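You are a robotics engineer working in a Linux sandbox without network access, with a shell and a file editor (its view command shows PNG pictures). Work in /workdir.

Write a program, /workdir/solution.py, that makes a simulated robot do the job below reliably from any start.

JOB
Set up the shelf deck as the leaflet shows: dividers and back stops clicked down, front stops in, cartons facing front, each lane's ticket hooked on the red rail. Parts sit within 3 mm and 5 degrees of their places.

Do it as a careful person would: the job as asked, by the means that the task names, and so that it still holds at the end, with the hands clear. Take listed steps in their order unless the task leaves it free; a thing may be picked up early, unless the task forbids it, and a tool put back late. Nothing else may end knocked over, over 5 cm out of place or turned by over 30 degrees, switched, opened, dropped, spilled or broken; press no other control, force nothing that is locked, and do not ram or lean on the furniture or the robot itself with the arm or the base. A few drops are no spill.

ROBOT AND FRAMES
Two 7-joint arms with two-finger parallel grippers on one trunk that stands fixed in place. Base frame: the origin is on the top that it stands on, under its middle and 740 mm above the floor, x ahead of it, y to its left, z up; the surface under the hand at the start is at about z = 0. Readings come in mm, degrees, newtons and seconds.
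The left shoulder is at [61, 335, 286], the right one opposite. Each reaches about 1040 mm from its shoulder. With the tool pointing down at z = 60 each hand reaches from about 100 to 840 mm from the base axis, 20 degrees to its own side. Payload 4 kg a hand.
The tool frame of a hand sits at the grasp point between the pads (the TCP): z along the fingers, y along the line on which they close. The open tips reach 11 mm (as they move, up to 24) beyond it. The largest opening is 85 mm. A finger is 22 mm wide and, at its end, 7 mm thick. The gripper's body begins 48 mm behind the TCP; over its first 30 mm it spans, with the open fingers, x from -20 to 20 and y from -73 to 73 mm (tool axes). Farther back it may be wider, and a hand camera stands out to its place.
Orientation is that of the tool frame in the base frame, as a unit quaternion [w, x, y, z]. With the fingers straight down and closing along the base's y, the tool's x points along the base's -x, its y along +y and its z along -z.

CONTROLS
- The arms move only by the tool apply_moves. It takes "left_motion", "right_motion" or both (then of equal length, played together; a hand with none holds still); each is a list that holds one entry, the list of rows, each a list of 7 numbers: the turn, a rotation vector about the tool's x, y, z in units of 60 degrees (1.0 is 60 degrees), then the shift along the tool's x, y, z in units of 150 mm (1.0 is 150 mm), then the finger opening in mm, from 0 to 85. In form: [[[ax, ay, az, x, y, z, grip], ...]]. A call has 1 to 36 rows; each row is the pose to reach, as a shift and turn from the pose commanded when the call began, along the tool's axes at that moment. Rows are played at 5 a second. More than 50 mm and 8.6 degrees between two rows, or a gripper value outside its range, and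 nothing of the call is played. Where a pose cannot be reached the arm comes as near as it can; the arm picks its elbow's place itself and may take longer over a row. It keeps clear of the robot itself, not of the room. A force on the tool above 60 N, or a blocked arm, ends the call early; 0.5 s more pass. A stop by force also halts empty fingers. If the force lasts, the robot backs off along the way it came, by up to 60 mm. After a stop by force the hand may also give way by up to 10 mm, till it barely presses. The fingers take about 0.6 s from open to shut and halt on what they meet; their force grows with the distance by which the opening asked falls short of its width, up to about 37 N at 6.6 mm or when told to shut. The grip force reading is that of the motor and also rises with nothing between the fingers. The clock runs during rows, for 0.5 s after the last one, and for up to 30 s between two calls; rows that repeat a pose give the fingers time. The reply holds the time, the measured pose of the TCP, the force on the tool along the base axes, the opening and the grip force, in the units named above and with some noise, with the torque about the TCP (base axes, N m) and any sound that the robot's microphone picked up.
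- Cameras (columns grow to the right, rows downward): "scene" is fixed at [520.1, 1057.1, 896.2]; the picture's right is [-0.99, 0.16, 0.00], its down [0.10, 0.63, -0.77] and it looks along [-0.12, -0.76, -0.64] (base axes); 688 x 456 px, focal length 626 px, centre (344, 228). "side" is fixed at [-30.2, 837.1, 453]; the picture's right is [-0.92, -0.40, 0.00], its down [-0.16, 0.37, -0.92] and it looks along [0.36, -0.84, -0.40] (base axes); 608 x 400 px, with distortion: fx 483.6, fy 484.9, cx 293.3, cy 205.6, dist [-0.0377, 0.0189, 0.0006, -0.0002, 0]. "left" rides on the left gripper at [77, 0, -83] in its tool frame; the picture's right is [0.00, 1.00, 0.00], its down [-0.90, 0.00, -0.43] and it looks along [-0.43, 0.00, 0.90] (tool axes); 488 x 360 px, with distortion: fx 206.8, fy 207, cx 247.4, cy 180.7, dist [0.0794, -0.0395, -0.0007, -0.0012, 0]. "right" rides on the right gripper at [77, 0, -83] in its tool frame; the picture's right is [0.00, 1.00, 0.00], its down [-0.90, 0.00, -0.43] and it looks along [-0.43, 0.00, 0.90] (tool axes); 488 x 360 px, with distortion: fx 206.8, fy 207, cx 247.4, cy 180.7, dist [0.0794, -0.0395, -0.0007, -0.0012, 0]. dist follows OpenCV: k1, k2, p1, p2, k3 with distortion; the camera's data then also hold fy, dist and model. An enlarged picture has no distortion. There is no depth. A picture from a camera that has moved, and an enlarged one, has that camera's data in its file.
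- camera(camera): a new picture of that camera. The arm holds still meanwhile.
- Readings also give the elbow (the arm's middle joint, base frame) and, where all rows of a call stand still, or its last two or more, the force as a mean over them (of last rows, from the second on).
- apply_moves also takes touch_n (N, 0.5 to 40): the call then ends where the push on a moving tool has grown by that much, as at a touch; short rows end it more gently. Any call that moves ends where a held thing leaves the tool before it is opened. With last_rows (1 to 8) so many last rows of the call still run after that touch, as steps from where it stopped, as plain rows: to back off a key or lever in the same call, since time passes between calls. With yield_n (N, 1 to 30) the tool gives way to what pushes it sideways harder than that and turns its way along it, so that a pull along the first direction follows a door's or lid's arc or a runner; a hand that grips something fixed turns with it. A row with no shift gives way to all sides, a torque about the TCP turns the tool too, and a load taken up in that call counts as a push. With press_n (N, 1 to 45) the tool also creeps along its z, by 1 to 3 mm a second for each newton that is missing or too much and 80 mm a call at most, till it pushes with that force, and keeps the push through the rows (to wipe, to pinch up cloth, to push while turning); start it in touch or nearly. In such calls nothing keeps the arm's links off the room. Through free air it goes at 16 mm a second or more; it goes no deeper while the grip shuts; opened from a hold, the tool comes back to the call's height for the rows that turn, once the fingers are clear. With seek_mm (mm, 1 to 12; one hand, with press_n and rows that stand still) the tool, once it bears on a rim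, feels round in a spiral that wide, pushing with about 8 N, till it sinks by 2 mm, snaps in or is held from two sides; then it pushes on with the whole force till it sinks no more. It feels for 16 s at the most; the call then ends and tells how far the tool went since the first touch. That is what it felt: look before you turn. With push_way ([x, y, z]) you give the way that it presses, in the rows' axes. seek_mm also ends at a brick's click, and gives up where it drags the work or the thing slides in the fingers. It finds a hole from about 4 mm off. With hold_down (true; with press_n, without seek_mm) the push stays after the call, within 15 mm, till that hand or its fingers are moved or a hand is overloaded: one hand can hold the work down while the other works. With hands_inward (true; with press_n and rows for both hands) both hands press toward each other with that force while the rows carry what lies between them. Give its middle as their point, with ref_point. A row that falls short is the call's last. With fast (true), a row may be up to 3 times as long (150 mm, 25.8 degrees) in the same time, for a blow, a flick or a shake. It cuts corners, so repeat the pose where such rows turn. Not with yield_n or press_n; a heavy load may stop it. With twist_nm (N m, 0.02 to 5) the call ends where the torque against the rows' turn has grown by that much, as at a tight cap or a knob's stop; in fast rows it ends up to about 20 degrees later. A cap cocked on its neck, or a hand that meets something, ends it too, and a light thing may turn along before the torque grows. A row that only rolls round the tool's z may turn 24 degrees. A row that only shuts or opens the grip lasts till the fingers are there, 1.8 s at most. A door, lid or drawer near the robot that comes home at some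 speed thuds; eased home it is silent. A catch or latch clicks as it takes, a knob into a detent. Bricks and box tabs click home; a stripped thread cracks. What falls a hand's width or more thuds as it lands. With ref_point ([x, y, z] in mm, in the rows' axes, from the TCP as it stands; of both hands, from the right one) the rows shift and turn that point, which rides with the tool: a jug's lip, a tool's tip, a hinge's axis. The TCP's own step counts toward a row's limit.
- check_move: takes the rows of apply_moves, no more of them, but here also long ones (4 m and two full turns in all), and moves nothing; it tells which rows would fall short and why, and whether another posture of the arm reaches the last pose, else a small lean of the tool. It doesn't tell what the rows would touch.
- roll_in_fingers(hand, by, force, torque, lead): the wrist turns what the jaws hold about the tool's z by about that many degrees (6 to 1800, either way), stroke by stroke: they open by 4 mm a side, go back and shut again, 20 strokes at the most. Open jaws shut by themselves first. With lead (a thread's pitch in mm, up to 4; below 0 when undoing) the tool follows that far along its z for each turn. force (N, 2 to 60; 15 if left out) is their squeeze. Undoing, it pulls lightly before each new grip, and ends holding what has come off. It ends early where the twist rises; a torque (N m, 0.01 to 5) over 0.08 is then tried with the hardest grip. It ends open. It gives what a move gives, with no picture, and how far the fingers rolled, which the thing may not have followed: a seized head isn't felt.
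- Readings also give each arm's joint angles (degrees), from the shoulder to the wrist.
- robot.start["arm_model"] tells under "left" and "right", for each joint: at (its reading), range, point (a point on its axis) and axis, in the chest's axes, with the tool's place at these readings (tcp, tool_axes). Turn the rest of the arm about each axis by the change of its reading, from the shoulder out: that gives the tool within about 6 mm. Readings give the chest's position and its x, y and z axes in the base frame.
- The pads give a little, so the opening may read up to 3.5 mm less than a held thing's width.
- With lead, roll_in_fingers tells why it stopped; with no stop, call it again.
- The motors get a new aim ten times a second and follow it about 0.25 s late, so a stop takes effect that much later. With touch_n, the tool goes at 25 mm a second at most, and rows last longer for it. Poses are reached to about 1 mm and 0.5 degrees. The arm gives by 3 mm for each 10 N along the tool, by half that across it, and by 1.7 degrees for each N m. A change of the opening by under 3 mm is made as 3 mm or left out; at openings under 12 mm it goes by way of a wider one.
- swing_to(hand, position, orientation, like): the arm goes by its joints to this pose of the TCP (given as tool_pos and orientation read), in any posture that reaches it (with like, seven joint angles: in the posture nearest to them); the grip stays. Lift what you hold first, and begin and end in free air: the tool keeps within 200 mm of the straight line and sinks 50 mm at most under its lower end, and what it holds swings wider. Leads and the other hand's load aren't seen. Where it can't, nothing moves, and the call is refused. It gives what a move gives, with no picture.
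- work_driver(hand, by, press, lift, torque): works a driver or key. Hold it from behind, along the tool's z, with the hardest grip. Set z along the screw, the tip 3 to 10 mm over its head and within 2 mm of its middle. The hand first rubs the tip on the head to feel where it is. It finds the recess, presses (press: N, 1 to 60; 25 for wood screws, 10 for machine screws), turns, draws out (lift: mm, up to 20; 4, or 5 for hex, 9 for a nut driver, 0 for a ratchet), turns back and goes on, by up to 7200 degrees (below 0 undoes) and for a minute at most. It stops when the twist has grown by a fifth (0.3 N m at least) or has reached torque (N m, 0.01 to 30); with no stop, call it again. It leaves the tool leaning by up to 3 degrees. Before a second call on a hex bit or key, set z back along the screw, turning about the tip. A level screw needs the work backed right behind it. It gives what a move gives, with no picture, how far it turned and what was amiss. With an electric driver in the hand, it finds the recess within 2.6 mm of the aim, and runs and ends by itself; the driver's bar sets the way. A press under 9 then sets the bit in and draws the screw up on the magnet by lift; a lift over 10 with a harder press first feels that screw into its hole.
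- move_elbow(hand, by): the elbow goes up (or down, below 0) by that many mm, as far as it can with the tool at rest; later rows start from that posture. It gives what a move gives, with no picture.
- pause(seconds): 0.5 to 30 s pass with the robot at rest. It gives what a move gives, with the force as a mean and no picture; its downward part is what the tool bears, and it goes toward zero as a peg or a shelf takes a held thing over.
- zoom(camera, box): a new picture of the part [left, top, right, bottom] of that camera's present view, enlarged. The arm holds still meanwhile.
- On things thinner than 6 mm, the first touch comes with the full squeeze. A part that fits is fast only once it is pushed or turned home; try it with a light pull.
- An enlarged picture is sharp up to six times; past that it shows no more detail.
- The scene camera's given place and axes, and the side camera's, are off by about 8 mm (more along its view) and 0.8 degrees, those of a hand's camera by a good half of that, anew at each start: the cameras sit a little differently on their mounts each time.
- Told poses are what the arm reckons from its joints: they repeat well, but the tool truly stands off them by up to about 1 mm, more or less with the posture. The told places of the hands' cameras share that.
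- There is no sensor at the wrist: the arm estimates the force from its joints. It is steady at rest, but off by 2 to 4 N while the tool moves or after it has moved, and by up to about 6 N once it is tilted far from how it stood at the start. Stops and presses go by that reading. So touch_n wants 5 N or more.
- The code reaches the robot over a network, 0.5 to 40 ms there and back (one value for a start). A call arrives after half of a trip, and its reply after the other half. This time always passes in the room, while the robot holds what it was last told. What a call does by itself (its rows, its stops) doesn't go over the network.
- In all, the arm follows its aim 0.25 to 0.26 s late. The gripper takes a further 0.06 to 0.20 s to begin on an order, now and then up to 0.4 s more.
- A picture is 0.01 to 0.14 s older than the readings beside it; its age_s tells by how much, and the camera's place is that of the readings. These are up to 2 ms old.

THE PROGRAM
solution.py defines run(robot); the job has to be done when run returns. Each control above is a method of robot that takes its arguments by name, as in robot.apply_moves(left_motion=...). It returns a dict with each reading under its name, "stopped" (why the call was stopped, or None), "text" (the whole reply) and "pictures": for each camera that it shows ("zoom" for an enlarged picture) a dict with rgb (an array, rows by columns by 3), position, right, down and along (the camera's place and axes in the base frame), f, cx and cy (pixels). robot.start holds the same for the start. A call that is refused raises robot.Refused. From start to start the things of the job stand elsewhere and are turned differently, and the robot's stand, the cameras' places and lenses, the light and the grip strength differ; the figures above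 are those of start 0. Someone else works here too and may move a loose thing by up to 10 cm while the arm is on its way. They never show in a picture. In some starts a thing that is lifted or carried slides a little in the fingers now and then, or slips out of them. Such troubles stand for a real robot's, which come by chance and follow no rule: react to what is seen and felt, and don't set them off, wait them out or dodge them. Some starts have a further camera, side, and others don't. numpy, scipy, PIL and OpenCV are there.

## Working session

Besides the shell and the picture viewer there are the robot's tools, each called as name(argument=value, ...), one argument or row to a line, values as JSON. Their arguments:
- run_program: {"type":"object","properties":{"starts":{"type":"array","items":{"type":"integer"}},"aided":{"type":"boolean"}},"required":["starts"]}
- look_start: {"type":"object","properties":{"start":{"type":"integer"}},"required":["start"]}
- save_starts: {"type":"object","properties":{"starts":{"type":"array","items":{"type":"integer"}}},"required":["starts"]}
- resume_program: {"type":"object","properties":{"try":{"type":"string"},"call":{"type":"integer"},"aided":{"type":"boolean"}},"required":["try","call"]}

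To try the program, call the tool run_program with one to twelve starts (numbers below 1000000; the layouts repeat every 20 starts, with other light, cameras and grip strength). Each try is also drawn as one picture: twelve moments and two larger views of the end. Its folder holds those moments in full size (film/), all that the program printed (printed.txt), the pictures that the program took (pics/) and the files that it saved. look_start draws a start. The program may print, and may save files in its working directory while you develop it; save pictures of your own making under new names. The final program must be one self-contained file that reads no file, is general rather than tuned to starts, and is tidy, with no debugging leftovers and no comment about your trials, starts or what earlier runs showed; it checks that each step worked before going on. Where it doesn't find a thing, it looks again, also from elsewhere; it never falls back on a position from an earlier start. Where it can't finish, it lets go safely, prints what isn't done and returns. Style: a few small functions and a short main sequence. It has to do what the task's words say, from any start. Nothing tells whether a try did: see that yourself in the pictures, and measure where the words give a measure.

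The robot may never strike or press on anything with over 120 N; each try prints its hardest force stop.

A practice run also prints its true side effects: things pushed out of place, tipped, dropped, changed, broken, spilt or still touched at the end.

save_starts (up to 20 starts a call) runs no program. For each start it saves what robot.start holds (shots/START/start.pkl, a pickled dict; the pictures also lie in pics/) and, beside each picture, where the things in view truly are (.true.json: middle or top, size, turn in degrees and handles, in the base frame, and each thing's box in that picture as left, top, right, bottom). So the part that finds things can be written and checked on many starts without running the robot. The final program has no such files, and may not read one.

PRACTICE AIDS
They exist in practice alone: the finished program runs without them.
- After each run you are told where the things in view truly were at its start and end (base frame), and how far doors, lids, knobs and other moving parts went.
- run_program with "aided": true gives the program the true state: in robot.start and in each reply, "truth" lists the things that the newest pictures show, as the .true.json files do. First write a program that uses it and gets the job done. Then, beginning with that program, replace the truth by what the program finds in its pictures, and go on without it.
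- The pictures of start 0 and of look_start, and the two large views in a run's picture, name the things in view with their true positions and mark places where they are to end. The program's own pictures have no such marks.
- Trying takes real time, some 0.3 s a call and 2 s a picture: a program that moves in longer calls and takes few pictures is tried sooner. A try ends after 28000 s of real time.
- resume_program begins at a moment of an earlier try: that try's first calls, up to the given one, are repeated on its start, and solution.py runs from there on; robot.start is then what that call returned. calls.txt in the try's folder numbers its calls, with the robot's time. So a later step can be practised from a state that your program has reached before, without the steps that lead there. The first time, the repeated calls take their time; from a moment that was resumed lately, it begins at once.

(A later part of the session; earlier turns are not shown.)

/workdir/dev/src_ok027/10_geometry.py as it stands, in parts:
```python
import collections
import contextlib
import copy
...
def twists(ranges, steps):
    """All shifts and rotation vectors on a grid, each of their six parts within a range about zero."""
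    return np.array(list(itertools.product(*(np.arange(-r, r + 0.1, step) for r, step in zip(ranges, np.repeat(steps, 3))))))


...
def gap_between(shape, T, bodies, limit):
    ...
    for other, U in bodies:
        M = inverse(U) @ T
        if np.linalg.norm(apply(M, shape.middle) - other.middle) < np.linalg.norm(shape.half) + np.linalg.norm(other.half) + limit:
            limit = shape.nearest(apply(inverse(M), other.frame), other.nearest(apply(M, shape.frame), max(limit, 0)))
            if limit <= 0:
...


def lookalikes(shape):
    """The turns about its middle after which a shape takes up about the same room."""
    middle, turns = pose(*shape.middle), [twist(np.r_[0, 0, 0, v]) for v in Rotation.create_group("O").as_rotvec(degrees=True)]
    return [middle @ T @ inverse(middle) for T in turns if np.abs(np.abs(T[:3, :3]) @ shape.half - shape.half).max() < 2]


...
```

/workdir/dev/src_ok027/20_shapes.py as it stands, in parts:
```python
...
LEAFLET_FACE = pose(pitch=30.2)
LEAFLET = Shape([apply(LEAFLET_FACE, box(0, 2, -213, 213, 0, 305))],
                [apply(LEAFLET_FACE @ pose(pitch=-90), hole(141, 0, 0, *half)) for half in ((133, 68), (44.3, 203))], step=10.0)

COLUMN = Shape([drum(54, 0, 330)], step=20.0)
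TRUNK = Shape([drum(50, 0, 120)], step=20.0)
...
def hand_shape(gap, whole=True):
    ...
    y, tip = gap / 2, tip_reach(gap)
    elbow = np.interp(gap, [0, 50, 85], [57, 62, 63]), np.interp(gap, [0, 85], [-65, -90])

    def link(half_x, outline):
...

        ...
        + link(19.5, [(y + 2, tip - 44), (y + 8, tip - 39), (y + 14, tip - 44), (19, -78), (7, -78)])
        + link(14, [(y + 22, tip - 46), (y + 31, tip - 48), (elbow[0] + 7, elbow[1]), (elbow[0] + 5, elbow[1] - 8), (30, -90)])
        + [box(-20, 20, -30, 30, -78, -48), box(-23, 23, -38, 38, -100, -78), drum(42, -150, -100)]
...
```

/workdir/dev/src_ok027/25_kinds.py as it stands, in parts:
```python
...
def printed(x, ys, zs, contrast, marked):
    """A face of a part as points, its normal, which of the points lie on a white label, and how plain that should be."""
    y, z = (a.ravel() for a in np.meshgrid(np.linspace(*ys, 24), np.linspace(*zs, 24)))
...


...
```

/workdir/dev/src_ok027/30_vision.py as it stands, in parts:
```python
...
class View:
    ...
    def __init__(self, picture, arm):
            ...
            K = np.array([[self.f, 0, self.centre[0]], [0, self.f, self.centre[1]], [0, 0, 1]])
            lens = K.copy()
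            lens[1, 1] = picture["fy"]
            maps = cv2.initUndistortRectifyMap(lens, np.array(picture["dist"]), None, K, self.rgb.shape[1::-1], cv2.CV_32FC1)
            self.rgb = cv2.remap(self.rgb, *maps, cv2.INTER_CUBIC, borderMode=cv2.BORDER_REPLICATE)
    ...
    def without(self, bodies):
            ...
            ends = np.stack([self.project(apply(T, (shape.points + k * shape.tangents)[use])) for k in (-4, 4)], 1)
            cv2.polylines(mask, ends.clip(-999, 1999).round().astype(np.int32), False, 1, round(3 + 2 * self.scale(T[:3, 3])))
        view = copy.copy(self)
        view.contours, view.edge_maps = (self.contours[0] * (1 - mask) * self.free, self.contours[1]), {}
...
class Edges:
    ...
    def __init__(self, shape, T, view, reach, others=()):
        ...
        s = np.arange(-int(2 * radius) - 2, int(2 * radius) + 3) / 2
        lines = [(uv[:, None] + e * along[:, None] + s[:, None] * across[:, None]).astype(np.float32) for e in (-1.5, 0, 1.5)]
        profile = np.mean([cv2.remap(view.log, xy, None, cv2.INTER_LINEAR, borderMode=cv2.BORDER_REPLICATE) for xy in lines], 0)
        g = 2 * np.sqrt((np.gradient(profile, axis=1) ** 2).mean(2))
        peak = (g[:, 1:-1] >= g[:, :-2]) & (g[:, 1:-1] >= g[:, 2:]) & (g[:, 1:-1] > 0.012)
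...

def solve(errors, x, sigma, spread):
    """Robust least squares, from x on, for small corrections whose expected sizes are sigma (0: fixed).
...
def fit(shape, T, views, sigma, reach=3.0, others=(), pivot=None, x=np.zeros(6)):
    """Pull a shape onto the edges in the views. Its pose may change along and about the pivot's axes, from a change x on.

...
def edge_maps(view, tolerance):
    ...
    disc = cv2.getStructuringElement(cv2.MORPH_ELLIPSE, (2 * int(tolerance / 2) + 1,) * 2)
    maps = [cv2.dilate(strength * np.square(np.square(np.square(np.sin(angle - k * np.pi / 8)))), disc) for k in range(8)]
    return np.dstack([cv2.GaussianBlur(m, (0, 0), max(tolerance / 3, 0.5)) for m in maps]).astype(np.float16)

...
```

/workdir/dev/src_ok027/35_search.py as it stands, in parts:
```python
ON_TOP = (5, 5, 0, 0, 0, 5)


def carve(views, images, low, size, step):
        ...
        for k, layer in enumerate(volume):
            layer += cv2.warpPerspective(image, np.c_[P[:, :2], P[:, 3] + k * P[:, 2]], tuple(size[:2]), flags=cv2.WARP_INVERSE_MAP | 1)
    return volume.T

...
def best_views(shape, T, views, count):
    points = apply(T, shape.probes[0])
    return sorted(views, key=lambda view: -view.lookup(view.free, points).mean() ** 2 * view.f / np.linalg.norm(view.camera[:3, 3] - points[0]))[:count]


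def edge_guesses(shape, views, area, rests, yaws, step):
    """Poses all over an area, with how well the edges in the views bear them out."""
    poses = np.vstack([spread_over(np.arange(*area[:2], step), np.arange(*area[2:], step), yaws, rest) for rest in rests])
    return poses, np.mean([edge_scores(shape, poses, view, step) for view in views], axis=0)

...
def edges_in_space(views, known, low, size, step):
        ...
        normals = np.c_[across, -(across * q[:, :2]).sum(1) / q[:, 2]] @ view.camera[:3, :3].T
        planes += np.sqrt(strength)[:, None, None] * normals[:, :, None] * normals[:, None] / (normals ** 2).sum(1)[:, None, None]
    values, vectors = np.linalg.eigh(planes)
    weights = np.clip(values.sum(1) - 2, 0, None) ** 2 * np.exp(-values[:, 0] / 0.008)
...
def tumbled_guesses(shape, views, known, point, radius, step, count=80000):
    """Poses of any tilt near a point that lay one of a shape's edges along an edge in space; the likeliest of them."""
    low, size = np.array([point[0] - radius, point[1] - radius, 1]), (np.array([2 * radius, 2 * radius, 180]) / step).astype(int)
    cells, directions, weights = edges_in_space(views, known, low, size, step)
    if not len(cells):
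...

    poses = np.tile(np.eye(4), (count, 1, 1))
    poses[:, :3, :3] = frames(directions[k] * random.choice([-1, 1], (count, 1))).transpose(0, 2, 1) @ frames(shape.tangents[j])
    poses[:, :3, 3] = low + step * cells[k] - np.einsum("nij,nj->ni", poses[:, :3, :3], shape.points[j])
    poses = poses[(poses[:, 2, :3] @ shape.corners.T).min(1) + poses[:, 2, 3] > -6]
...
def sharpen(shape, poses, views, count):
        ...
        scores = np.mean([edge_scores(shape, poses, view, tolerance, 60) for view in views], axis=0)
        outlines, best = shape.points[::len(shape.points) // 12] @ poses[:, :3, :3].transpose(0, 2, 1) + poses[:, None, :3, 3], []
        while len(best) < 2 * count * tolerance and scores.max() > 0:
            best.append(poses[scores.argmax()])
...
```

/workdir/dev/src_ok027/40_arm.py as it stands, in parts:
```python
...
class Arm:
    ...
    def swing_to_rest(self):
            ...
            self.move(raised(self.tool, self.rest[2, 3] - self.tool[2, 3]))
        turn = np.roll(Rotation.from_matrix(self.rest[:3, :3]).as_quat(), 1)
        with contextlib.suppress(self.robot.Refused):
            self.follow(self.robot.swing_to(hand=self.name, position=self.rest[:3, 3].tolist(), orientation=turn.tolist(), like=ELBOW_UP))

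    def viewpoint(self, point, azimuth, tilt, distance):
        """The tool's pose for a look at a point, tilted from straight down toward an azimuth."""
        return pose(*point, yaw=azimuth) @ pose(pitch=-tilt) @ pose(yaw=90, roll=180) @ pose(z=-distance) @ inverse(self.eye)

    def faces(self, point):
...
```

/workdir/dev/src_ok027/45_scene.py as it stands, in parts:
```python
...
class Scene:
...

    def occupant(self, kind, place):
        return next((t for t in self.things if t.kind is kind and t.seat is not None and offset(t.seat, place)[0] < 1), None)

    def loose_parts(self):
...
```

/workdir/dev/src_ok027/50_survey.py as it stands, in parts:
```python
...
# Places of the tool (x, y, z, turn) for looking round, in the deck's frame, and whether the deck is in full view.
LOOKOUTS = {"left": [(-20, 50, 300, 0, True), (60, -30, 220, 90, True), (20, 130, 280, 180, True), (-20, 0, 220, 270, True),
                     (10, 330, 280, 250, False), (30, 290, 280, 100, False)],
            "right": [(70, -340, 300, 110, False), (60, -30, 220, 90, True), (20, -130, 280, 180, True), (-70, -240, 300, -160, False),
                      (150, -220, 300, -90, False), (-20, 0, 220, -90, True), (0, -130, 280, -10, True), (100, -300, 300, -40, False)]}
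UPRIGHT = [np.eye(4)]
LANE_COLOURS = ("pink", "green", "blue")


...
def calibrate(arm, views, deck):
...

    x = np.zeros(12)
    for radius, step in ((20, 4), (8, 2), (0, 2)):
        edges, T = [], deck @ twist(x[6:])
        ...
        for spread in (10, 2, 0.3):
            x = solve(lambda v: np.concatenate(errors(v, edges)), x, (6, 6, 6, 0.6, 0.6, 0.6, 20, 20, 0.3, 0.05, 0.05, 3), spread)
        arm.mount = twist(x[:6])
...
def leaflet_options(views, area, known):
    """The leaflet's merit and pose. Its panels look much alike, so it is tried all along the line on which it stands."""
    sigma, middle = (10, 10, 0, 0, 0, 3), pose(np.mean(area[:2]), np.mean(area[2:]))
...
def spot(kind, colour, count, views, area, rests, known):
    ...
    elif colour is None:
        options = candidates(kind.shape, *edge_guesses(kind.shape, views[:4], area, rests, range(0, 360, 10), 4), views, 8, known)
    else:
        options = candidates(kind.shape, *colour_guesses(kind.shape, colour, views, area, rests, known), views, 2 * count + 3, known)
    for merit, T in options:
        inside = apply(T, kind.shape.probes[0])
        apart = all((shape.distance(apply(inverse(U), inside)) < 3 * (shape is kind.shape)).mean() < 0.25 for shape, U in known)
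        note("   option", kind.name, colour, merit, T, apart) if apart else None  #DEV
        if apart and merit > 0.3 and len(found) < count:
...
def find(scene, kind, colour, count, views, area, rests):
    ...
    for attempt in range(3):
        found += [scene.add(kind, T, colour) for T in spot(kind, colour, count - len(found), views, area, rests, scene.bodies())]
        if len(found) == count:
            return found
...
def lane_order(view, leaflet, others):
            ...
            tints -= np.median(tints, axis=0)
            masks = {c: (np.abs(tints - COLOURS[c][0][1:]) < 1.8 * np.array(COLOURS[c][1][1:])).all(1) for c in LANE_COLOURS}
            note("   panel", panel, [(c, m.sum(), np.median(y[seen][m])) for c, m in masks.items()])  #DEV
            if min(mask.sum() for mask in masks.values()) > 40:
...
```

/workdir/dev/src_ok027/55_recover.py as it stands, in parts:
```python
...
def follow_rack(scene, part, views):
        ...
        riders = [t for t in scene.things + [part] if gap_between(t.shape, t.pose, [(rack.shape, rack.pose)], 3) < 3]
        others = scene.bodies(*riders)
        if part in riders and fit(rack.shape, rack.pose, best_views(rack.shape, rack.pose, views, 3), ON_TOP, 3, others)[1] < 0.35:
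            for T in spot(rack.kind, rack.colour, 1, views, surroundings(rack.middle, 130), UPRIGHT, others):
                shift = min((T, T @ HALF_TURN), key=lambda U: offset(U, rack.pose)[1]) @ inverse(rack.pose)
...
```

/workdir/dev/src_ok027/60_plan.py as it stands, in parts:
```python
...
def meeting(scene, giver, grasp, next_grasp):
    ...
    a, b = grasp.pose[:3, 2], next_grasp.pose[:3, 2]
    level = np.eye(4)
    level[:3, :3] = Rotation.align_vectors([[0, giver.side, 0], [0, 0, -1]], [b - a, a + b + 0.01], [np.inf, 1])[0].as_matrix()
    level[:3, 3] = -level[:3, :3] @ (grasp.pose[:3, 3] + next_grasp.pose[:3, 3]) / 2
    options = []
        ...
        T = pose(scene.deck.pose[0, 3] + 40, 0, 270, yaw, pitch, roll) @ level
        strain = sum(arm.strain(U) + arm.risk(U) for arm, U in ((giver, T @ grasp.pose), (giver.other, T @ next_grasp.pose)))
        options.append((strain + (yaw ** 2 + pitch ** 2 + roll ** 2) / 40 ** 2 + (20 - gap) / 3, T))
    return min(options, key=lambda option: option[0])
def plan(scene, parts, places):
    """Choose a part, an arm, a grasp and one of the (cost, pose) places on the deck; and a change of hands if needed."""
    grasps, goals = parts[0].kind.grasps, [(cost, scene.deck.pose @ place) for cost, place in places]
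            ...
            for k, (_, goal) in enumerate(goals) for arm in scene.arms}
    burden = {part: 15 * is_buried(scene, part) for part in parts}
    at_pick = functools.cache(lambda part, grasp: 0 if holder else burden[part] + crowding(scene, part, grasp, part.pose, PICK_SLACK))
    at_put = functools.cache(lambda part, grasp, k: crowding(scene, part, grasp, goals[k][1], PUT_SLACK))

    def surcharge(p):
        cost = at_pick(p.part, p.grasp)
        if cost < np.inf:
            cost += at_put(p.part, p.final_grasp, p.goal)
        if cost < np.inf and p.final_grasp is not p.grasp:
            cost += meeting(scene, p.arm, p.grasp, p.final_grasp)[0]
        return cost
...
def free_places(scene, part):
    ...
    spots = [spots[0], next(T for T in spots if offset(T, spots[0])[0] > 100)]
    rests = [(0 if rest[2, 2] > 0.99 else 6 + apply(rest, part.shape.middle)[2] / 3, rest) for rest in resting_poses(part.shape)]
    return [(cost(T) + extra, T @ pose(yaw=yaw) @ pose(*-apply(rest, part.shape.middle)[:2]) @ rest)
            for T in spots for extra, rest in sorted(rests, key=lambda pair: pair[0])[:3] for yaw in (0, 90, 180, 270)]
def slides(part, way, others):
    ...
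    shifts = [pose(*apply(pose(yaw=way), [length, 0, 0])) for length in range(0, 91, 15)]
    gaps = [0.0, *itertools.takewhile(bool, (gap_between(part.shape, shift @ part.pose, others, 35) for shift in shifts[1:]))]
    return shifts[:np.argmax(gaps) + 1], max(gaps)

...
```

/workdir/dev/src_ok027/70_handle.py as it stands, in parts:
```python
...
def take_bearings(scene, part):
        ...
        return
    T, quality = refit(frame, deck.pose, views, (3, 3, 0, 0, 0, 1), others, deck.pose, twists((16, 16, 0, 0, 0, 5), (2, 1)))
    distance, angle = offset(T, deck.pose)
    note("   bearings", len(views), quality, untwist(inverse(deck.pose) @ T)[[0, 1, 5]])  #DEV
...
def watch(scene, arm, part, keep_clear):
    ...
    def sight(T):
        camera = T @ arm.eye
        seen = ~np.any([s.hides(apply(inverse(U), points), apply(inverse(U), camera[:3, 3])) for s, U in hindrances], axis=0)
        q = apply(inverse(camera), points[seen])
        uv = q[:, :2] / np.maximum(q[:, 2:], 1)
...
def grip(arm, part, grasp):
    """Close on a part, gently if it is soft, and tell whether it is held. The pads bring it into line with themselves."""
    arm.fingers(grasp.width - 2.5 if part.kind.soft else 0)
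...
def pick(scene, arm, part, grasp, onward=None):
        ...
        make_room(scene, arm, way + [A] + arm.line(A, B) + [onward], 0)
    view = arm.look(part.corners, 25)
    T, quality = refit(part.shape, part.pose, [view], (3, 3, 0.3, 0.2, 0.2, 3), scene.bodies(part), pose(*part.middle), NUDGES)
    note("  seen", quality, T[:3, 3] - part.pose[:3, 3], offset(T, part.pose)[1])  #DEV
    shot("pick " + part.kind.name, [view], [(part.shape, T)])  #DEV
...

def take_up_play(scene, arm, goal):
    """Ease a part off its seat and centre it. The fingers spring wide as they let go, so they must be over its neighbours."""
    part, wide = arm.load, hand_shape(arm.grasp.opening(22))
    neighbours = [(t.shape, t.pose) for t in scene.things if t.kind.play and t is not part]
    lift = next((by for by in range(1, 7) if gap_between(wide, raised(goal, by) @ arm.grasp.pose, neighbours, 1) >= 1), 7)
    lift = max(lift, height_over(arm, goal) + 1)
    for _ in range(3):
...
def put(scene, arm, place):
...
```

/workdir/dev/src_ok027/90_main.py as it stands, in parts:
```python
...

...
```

```bash
cd /workdir; cat > /tmp/tidy.py <<'EOF'
import sys; sys.path.insert(0,'dev')
from sub import sub
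f='10_geometry.py'
sub(f,'''import collections
''','''"""Sets up the shelf deck as its leaflet shows.

Both hand cameras are calibrated on the deck, and models of the parts are fitted to the edges in their pictures.
Each part is then picked, measured in the hand, seated by touch and checked. What gets lost is looked for again.
"""
import collections
''')
sub(f,'''    return np.array(list(itertools.product(*(np.arange(-r, r + 0.1, step) for r, step in zip(ranges, np.repeat(steps, 3))))))
''','''    axes = [np.arange(-r, r + 0.1, step) for r, step in zip(ranges, np.repeat(steps, 3))]
    return np.array(list(itertools.product(*axes)))
''')
sub(f,'''        M = inverse(U) @ T
        if np.linalg.norm(apply(M, shape.middle) - other.middle) < np.linalg.norm(shape.half) + np.linalg.norm(other.half) + limit:
''','''        M, radii = inverse(U) @ T, np.linalg.norm(shape.half) + np.linalg.norm(other.half)
        if np.linalg.norm(apply(M, shape.middle) - other.middle) < radii + limit:
''')
sub(f,'''    middle, turns = pose(*shape.middle), [twist(np.r_[0, 0, 0, v]) for v in Rotation.create_group("O").as_rotvec(degrees=True)]
    return [middle @ T @ inverse(middle) for T in turns if np.abs(np.abs(T[:3, :3]) @ shape.half - shape.half).max() < 2]
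''','''    turns = [twist(np.r_[0, 0, 0, v]) for v in Rotation.create_group("O").as_rotvec(degrees=True)]
    alike = [T for T in turns if np.abs(np.abs(T[:3, :3]) @ shape.half - shape.half).max() < 2]
    return [pose(*shape.middle) @ T @ pose(*-shape.middle) for T in alike]
''')
f='20_shapes.py'
sub(f,'''LEAFLET = Shape([apply(LEAFLET_FACE, box(0, 2, -213, 213, 0, 305))],
                [apply(LEAFLET_FACE @ pose(pitch=-90), hole(141, 0, 0, *half)) for half in ((133, 68), (44.3, 203))], step=10.0)
''','''LEAFLET = Shape(
    [apply(LEAFLET_FACE, box(0, 2, -213, 213, 0, 305))],
    [apply(LEAFLET_FACE @ pose(pitch=-90), hole(141, 0, 0, *half)) for half in ((133, 68), (44.3, 203))], step=10.0)
''')
sub(f,'''    elbow = np.interp(gap, [0, 50, 85], [57, 62, 63]), np.interp(gap, [0, 85], [-65, -90])
''','''    out, back = np.interp(gap, [0, 50, 85], [57, 62, 63]), np.interp(gap, [0, 85], [-65, -90])
''')
sub(f,'(elbow[0] + 7, elbow[1]), (elbow[0] + 5, elbow[1] - 8)','(out + 7, back), (out + 5, back - 8)')
f='25_kinds.py'
sub(f,'"""A face of a part as points, its normal, which of the points lie on a white label, and how plain that should be."""','"""A face of a part as points, its normal, which points lie on a white label, and how plain that should be."""')
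f='30_vision.py'
sub(f,'''            lens = K.copy()
''','''            lens, size = K.copy(), self.rgb.shape[1::-1]
''')
sub(f,'None, K, self.rgb.shape[1::-1], cv2.CV_32FC1)','None, K, size, cv2.CV_32FC1)')
sub(f,'''            cv2.polylines(mask, ends.clip(-999, 1999).round().astype(np.int32), False, 1, round(3 + 2 * self.scale(T[:3, 3])))
''','''            thickness = round(3 + 2 * self.scale(T[:3, 3]))
            cv2.polylines(mask, ends.clip(-999, 1999).round().astype(np.int32), False, 1, thickness)
''')
sub(f,'''        lines = [(uv[:, None] + e * along[:, None] + s[:, None] * across[:, None]).astype(np.float32) for e in (-1.5, 0, 1.5)]
        profile = np.mean([cv2.remap(view.log, xy, None, cv2.INTER_LINEAR, borderMode=cv2.BORDER_REPLICATE) for xy in lines], 0)
''','''        lines = [np.float32((uv + e * along)[:, None] + s[:, None] * across[:, None]) for e in (-1.5, 0, 1.5)]
        cuts = [cv2.remap(view.log, xy, None, cv2.INTER_LINEAR, borderMode=cv2.BORDER_REPLICATE) for xy in lines]
        profile = np.mean(cuts, axis=0)
''')
sub(f,'"""Pull a shape onto the edges in the views. Its pose may change along and about the pivot\'s axes, from a change x on.','"""Pull a shape onto the edges in the views. Its pose changes along and about the pivot\'s axes, from x on.')
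sub(f,'''    maps = [cv2.dilate(strength * np.square(np.square(np.square(np.sin(angle - k * np.pi / 8)))), disc) for k in range(8)]
''','''    sines = [np.sin(angle - k * np.pi / 8) for k in range(8)]
    maps = [cv2.dilate(strength * np.square(np.square(np.square(sine))), disc) for sine in sines]
''')
f='35_search.py'
sub(f,'ON_TOP = (5, 5, 0, 0, 0, 5)\n','# ---------------------------------------------------------------- guessing where a shape is\n\nON_TOP = (5, 5, 0, 0, 0, 5)\n')
sub(f,'''            layer += cv2.warpPerspective(image, np.c_[P[:, :2], P[:, 3] + k * P[:, 2]], tuple(size[:2]), flags=cv2.WARP_INVERSE_MAP | 1)
''','''            H = np.c_[P[:, :2], P[:, 3] + k * P[:, 2]]
            layer += cv2.warpPerspective(image, H, tuple(size[:2]), flags=cv2.WARP_INVERSE_MAP | cv2.INTER_LINEAR)
''')
sub(f,'''    return sorted(views, key=lambda view: -view.lookup(view.free, points).mean() ** 2 * view.f / np.linalg.norm(view.camera[:3, 3] - points[0]))[:count]
''','''
    def merit(view):
        return view.lookup(view.free, points).mean() ** 2 * view.f / np.linalg.norm(view.camera[:3, 3] - points[0])

    return sorted(views, key=merit, reverse=True)[:count]
''')
sub(f,'''    poses = np.vstack([spread_over(np.arange(*area[:2], step), np.arange(*area[2:], step), yaws, rest) for rest in rests])
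''','''    xs, ys = np.arange(*area[:2], step), np.arange(*area[2:], step)
    poses = np.vstack([spread_over(xs, ys, yaws, rest) for rest in rests])
''')
sub(f,'''        planes += np.sqrt(strength)[:, None, None] * normals[:, :, None] * normals[:, None] / (normals ** 2).sum(1)[:, None, None]
''','''        planes += np.einsum("n,ni,nj->nij", np.sqrt(strength) / (normals ** 2).sum(1), normals, normals)
''')
sub(f,'''    low, size = np.array([point[0] - radius, point[1] - radius, 1]), (np.array([2 * radius, 2 * radius, 180]) / step).astype(int)
''','''    low = np.array([point[0] - radius, point[1] - radius, 1])
    size = (np.array([2 * radius, 2 * radius, 180]) / step).astype(int)
''')
sub(f,'''    poses = np.tile(np.eye(4), (count, 1, 1))
    poses[:, :3, :3] = frames(directions[k] * random.choice([-1, 1], (count, 1))).transpose(0, 2, 1) @ frames(shape.tangents[j])
''','''    poses, signs = np.tile(np.eye(4), (count, 1, 1)), random.choice([-1, 1], (count, 1))
    poses[:, :3, :3] = frames(signs * directions[k]).transpose(0, 2, 1) @ frames(shape.tangents[j])
''')
sub(f,'''        outlines, best = shape.points[::len(shape.points) // 12] @ poses[:, :3, :3].transpose(0, 2, 1) + poses[:, None, :3, 3], []
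''','''        outline, best = shape.points[::len(shape.points) // 12], []
        outlines = outline @ poses[:, :3, :3].transpose(0, 2, 1) + poses[:, None, :3, 3]
''')
f='40_arm.py'
sub(f,'''        turn = np.roll(Rotation.from_matrix(self.rest[:3, :3]).as_quat(), 1)
''','''        place, turn = self.rest[:3, 3].tolist(), np.roll(Rotation.from_matrix(self.rest[:3, :3]).as_quat(), 1).tolist()
''')
sub(f,'position=self.rest[:3, 3].tolist(), orientation=turn.tolist(), like','position=place, orientation=turn, like')
sub(f,'''        return pose(*point, yaw=azimuth) @ pose(pitch=-tilt) @ pose(yaw=90, roll=180) @ pose(z=-distance) @ inverse(self.eye)
''','''        camera = pose(*point, yaw=azimuth) @ pose(pitch=-tilt) @ pose(yaw=90, roll=180) @ pose(z=-distance)
        return camera @ inverse(self.eye)
''')
f='45_scene.py'
sub(f,'''    def occupant(self, kind, place):
        return next((t for t in self.things if t.kind is kind and t.seat is not None and offset(t.seat, place)[0] < 1), None)
''','''    def is_filled(self, kind, place):
        return any(t.kind is kind and t.seat is not None and offset(t.seat, place)[0] < 1 for t in self.things)
''')
sub('90_main.py','scene.occupant(','scene.is_filled(')
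f='50_survey.py'
s=open('dev/src/'+f).read()
i=s.index('LOOKOUTS = '); j=s.index('UPRIGHT = ')
s=s[:i]+'''LOOKOUTS = {
    "left": [(-20, 50, 300, 0, True), (60, -30, 220, 90, True), (20, 130, 280, 180, True), (-20, 0, 220, 270, True),
             (10, 330, 280, 250, False), (30, 290, 280, 100, False)],
    "right": [(70, -340, 300, 110, False), (60, -30, 220, 90, True), (20, -130, 280, 180, True),
              (-70, -240, 300, -160, False), (150, -220, 300, -90, False), (-20, 0, 220, -90, True),
              (0, -130, 280, -10, True), (100, -300, 300, -40, False)]}
'''+s[j:]
open('dev/src/'+f,'w').write(s)
sub(f,'''    x = np.zeros(12)
''','''    x, sigma = np.zeros(12), (6, 6, 6, 0.6, 0.6, 0.6, 20, 20, 0.3, 0.05, 0.05, 3)
''')
sub(f,'x, (6, 6, 6, 0.6, 0.6, 0.6, 20, 20, 0.3, 0.05, 0.05, 3), spread)','x, sigma, spread)')
sub(f,'"""The leaflet\'s merit and pose. Its panels look much alike, so it is tried all along the line on which it stands."""','"""The leaflet\'s merit and pose. Its panels look much alike, so it is tried all along its line."""')
sub(f,'''        options = candidates(kind.shape, *edge_guesses(kind.shape, views[:4], area, rests, range(0, 360, 10), 4), views, 8, known)
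''','''        guesses = edge_guesses(kind.shape, views[:4], area, rests, range(0, 360, 10), 4)
        options = candidates(kind.shape, *guesses, views, 8, known)
''')
sub(f,'''        options = candidates(kind.shape, *colour_guesses(kind.shape, colour, views, area, rests, known), views, 2 * count + 3, known)
''','''        guesses = colour_guesses(kind.shape, colour, views, area, rests, known)
        options = candidates(kind.shape, *guesses, views, 2 * count + 3, known)
''')
sub(f,'''        apart = all((shape.distance(apply(inverse(U), inside)) < 3 * (shape is kind.shape)).mean() < 0.25 for shape, U in known)
''','''        overlaps = [shape.distance(apply(inverse(U), inside)) < 3 * (shape is kind.shape) for shape, U in known]
        apart = all(overlap.mean() < 0.25 for overlap in overlaps)
''')
sub(f,'''        found += [scene.add(kind, T, colour) for T in spot(kind, colour, count - len(found), views, area, rests, scene.bodies())]
''','''        poses = spot(kind, colour, count - len(found), views, area, rests, scene.bodies())
        found += [scene.add(kind, T, colour) for T in poses]
''')
sub(f,'''            masks = {c: (np.abs(tints - COLOURS[c][0][1:]) < 1.8 * np.array(COLOURS[c][1][1:])).all(1) for c in LANE_COLOURS}
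''','''            masks = {c: (np.abs(tints - COLOURS[c][0][1:]) / COLOURS[c][1][1:] < 1.8).all(1) for c in LANE_COLOURS}
''')
f='55_recover.py'
sub(f,'''        others = scene.bodies(*riders)
        if part in riders and fit(rack.shape, rack.pose, best_views(rack.shape, rack.pose, views, 3), ON_TOP, 3, others)[1] < 0.35:
''','''        others, close = scene.bodies(*riders), best_views(rack.shape, rack.pose, views, 3)
        if part in riders and fit(rack.shape, rack.pose, close, ON_TOP, 3, others)[1] < 0.35:
''')
f='60_plan.py'
sub(f,'''    level = np.eye(4)
    level[:3, :3] = Rotation.align_vectors([[0, giver.side, 0], [0, 0, -1]], [b - a, a + b + 0.01], [np.inf, 1])[0].as_matrix()
''','''    turn = Rotation.align_vectors([[0, giver.side, 0], [0, 0, -1]], [b - a, a + b + 0.01], [np.inf, 1])[0]
    level = np.eye(4)
    level[:3, :3] = turn.as_matrix()
''')
sub(f,'''        strain = sum(arm.strain(U) + arm.risk(U) for arm, U in ((giver, T @ grasp.pose), (giver.other, T @ next_grasp.pose)))
''','''        tools = (giver, T @ grasp.pose), (giver.other, T @ next_grasp.pose)
        strain = sum(arm.strain(U) + arm.risk(U) for arm, U in tools)
''')
sub(f,'"""Choose a part, an arm, a grasp and one of the (cost, pose) places on the deck; and a change of hands if needed."""','"""Choose a part, an arm, a grasp, one of the (cost, pose) places on the deck, and a change of hands if needed."""')
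sub(f,'''    burden = {part: 15 * is_buried(scene, part) for part in parts}
    at_pick = functools.cache(lambda part, grasp: 0 if holder else burden[part] + crowding(scene, part, grasp, part.pose, PICK_SLACK))
    at_put = functools.cache(lambda part, grasp, k: crowding(scene, part, grasp, goals[k][1], PUT_SLACK))
''','''    burden = {part: 15 * is_buried(scene, part) for part in parts}

    @functools.cache
    def at_pick(part, grasp):
        return 0 if holder else burden[part] + crowding(scene, part, grasp, part.pose, PICK_SLACK)

    @functools.cache
    def at_put(part, grasp, k):
        return crowding(scene, part, grasp, goals[k][1], PUT_SLACK)
''')
sub(f,'''    rests = [(0 if rest[2, 2] > 0.99 else 6 + apply(rest, part.shape.middle)[2] / 3, rest) for rest in resting_poses(part.shape)]
''','''    rests = [(0 if T[2, 2] > 0.99 else 6 + apply(T, part.shape.middle)[2] / 3, T) for T in resting_poses(part.shape)]
''')
sub(f,'''    gaps = [0.0, *itertools.takewhile(bool, (gap_between(part.shape, shift @ part.pose, others, 35) for shift in shifts[1:]))]
''','''    gaps = (gap_between(part.shape, shift @ part.pose, others, 35) for shift in shifts[1:])
    gaps = [0.0, *itertools.takewhile(bool, gaps)]
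''')
f='70_handle.py'
sub(f,'''    T, quality = refit(frame, deck.pose, views, (3, 3, 0, 0, 0, 1), others, deck.pose, twists((16, 16, 0, 0, 0, 5), (2, 1)))
''','''    shifts = twists((16, 16, 0, 0, 0, 5), (2, 1))
    T, quality = refit(frame, deck.pose, views, (3, 3, 0, 0, 0, 1), others, deck.pose, shifts)
''')
sub(f,'''        seen = ~np.any([s.hides(apply(inverse(U), points), apply(inverse(U), camera[:3, 3])) for s, U in hindrances], axis=0)
''','''        hidden = [s.hides(apply(inverse(U), points), apply(inverse(U), camera[:3, 3])) for s, U in hindrances]
        seen = ~np.any(hidden, axis=0)
''')
sub(f,'"""Close on a part, gently if it is soft, and tell whether it is held. The pads bring it into line with themselves."""','"""Close on a part, gently if it is soft, and tell whether it is held. The pads pull it into line with them."""')
sub(f,'''    view = arm.look(part.corners, 25)
    T, quality = refit(part.shape, part.pose, [view], (3, 3, 0.3, 0.2, 0.2, 3), scene.bodies(part), pose(*part.middle), NUDGES)
''','''    view, sigma = arm.look(part.corners, 25), (3, 3, 0.3, 0.2, 0.2, 3)
    T, quality = refit(part.shape, part.pose, [view], sigma, scene.bodies(part), pose(*part.middle), NUDGES)
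''')
sub(f,'"""Ease a part off its seat and centre it. The fingers spring wide as they let go, so they must be over its neighbours."""','"""Ease a part off its seat and centre it. The fingers spring wide as they open, so they must clear other parts."""')
sub(f,'''    lift = next((by for by in range(1, 7) if gap_between(wide, raised(goal, by) @ arm.grasp.pose, neighbours, 1) >= 1), 7)
    lift = max(lift, height_over(arm, goal) + 1)
''','''    clear = (by for by in range(1, 7) if gap_between(wide, raised(goal, by) @ arm.grasp.pose, neighbours, 1) >= 1)
    lift = max(next(clear, 7), height_over(arm, goal) + 1)
''')
sub(f,'''    hover, gate, home = way()
    if offset(arm.tool, hover)[1] > 40 or crowding(scene, part, arm.grasp, scene.deck.pose @ place, PUT_SLACK) == np.inf:
''','''    goal, (hover, gate, home) = scene.deck.pose @ place, way()
    if offset(arm.tool, hover)[1] > 40 or crowding(scene, part, arm.grasp, goal, PUT_SLACK) == np.inf:
''')
sub(f,'if not push_home(arm, scene.deck.pose @ place):','if not push_home(arm, goal):')
sub(f,'take_up_play(scene, arm, scene.deck.pose @ place)','take_up_play(scene, arm, goal)')
sub(f,'"""Measure a part that should sit on the deck. One that has slid off its place, or nearly so, counts as loose again."""','"""Measure a part that should sit on the deck. One that is off its place, or nearly so, counts as loose again."""')
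f='90_main.py'
sub(f,'''    gaps = {t: gap_between(t.shape, t.pose, bodies, 60) for t in scene.loose_parts() if t.kind not in RACKS and t not in parts}
''','''    neighbours = [t for t in scene.loose_parts() if t.kind not in RACKS and t not in parts]
    gaps = {t: gap_between(t.shape, t.pose, bodies, 60) for t in neighbours}
''')
sub(f,'"""Find what is lost, or try the first step that is still open, or else check the work. Tells whether all is done."""','"""Find what is lost, or try the first open step, or else check the work. Tells whether all is done."""')
EOF
python3 /tmp/tidy.py; grep -n 'occupant' dev/*.py | cut -c1-150; sh dev/build.sh final; awk 'length>120{print FILENAME":"FNR": "length}' solution.py; sh dev/build.sh; python3 dev/lint.py
```

```text
dev/t44.py:9:    t=loose[0]; t.seat=next(p for y in LANES if not sc.occupant(TICKETS,p:=pose(-84.5,y,24))); t.pose=sc.deck.pose@t.seat
1932 lines
2048 lines
undefined: [] unused: []
unused members: [] ['lanes']
long lines: [1997, 1999, 2038, 2039, 2045, 2046]
```

```bash
cd /workdir; sh dev/build.sh dev/drops.py; cp -r dev/src dev/src_tidy028
```

```text
2081 lines
```

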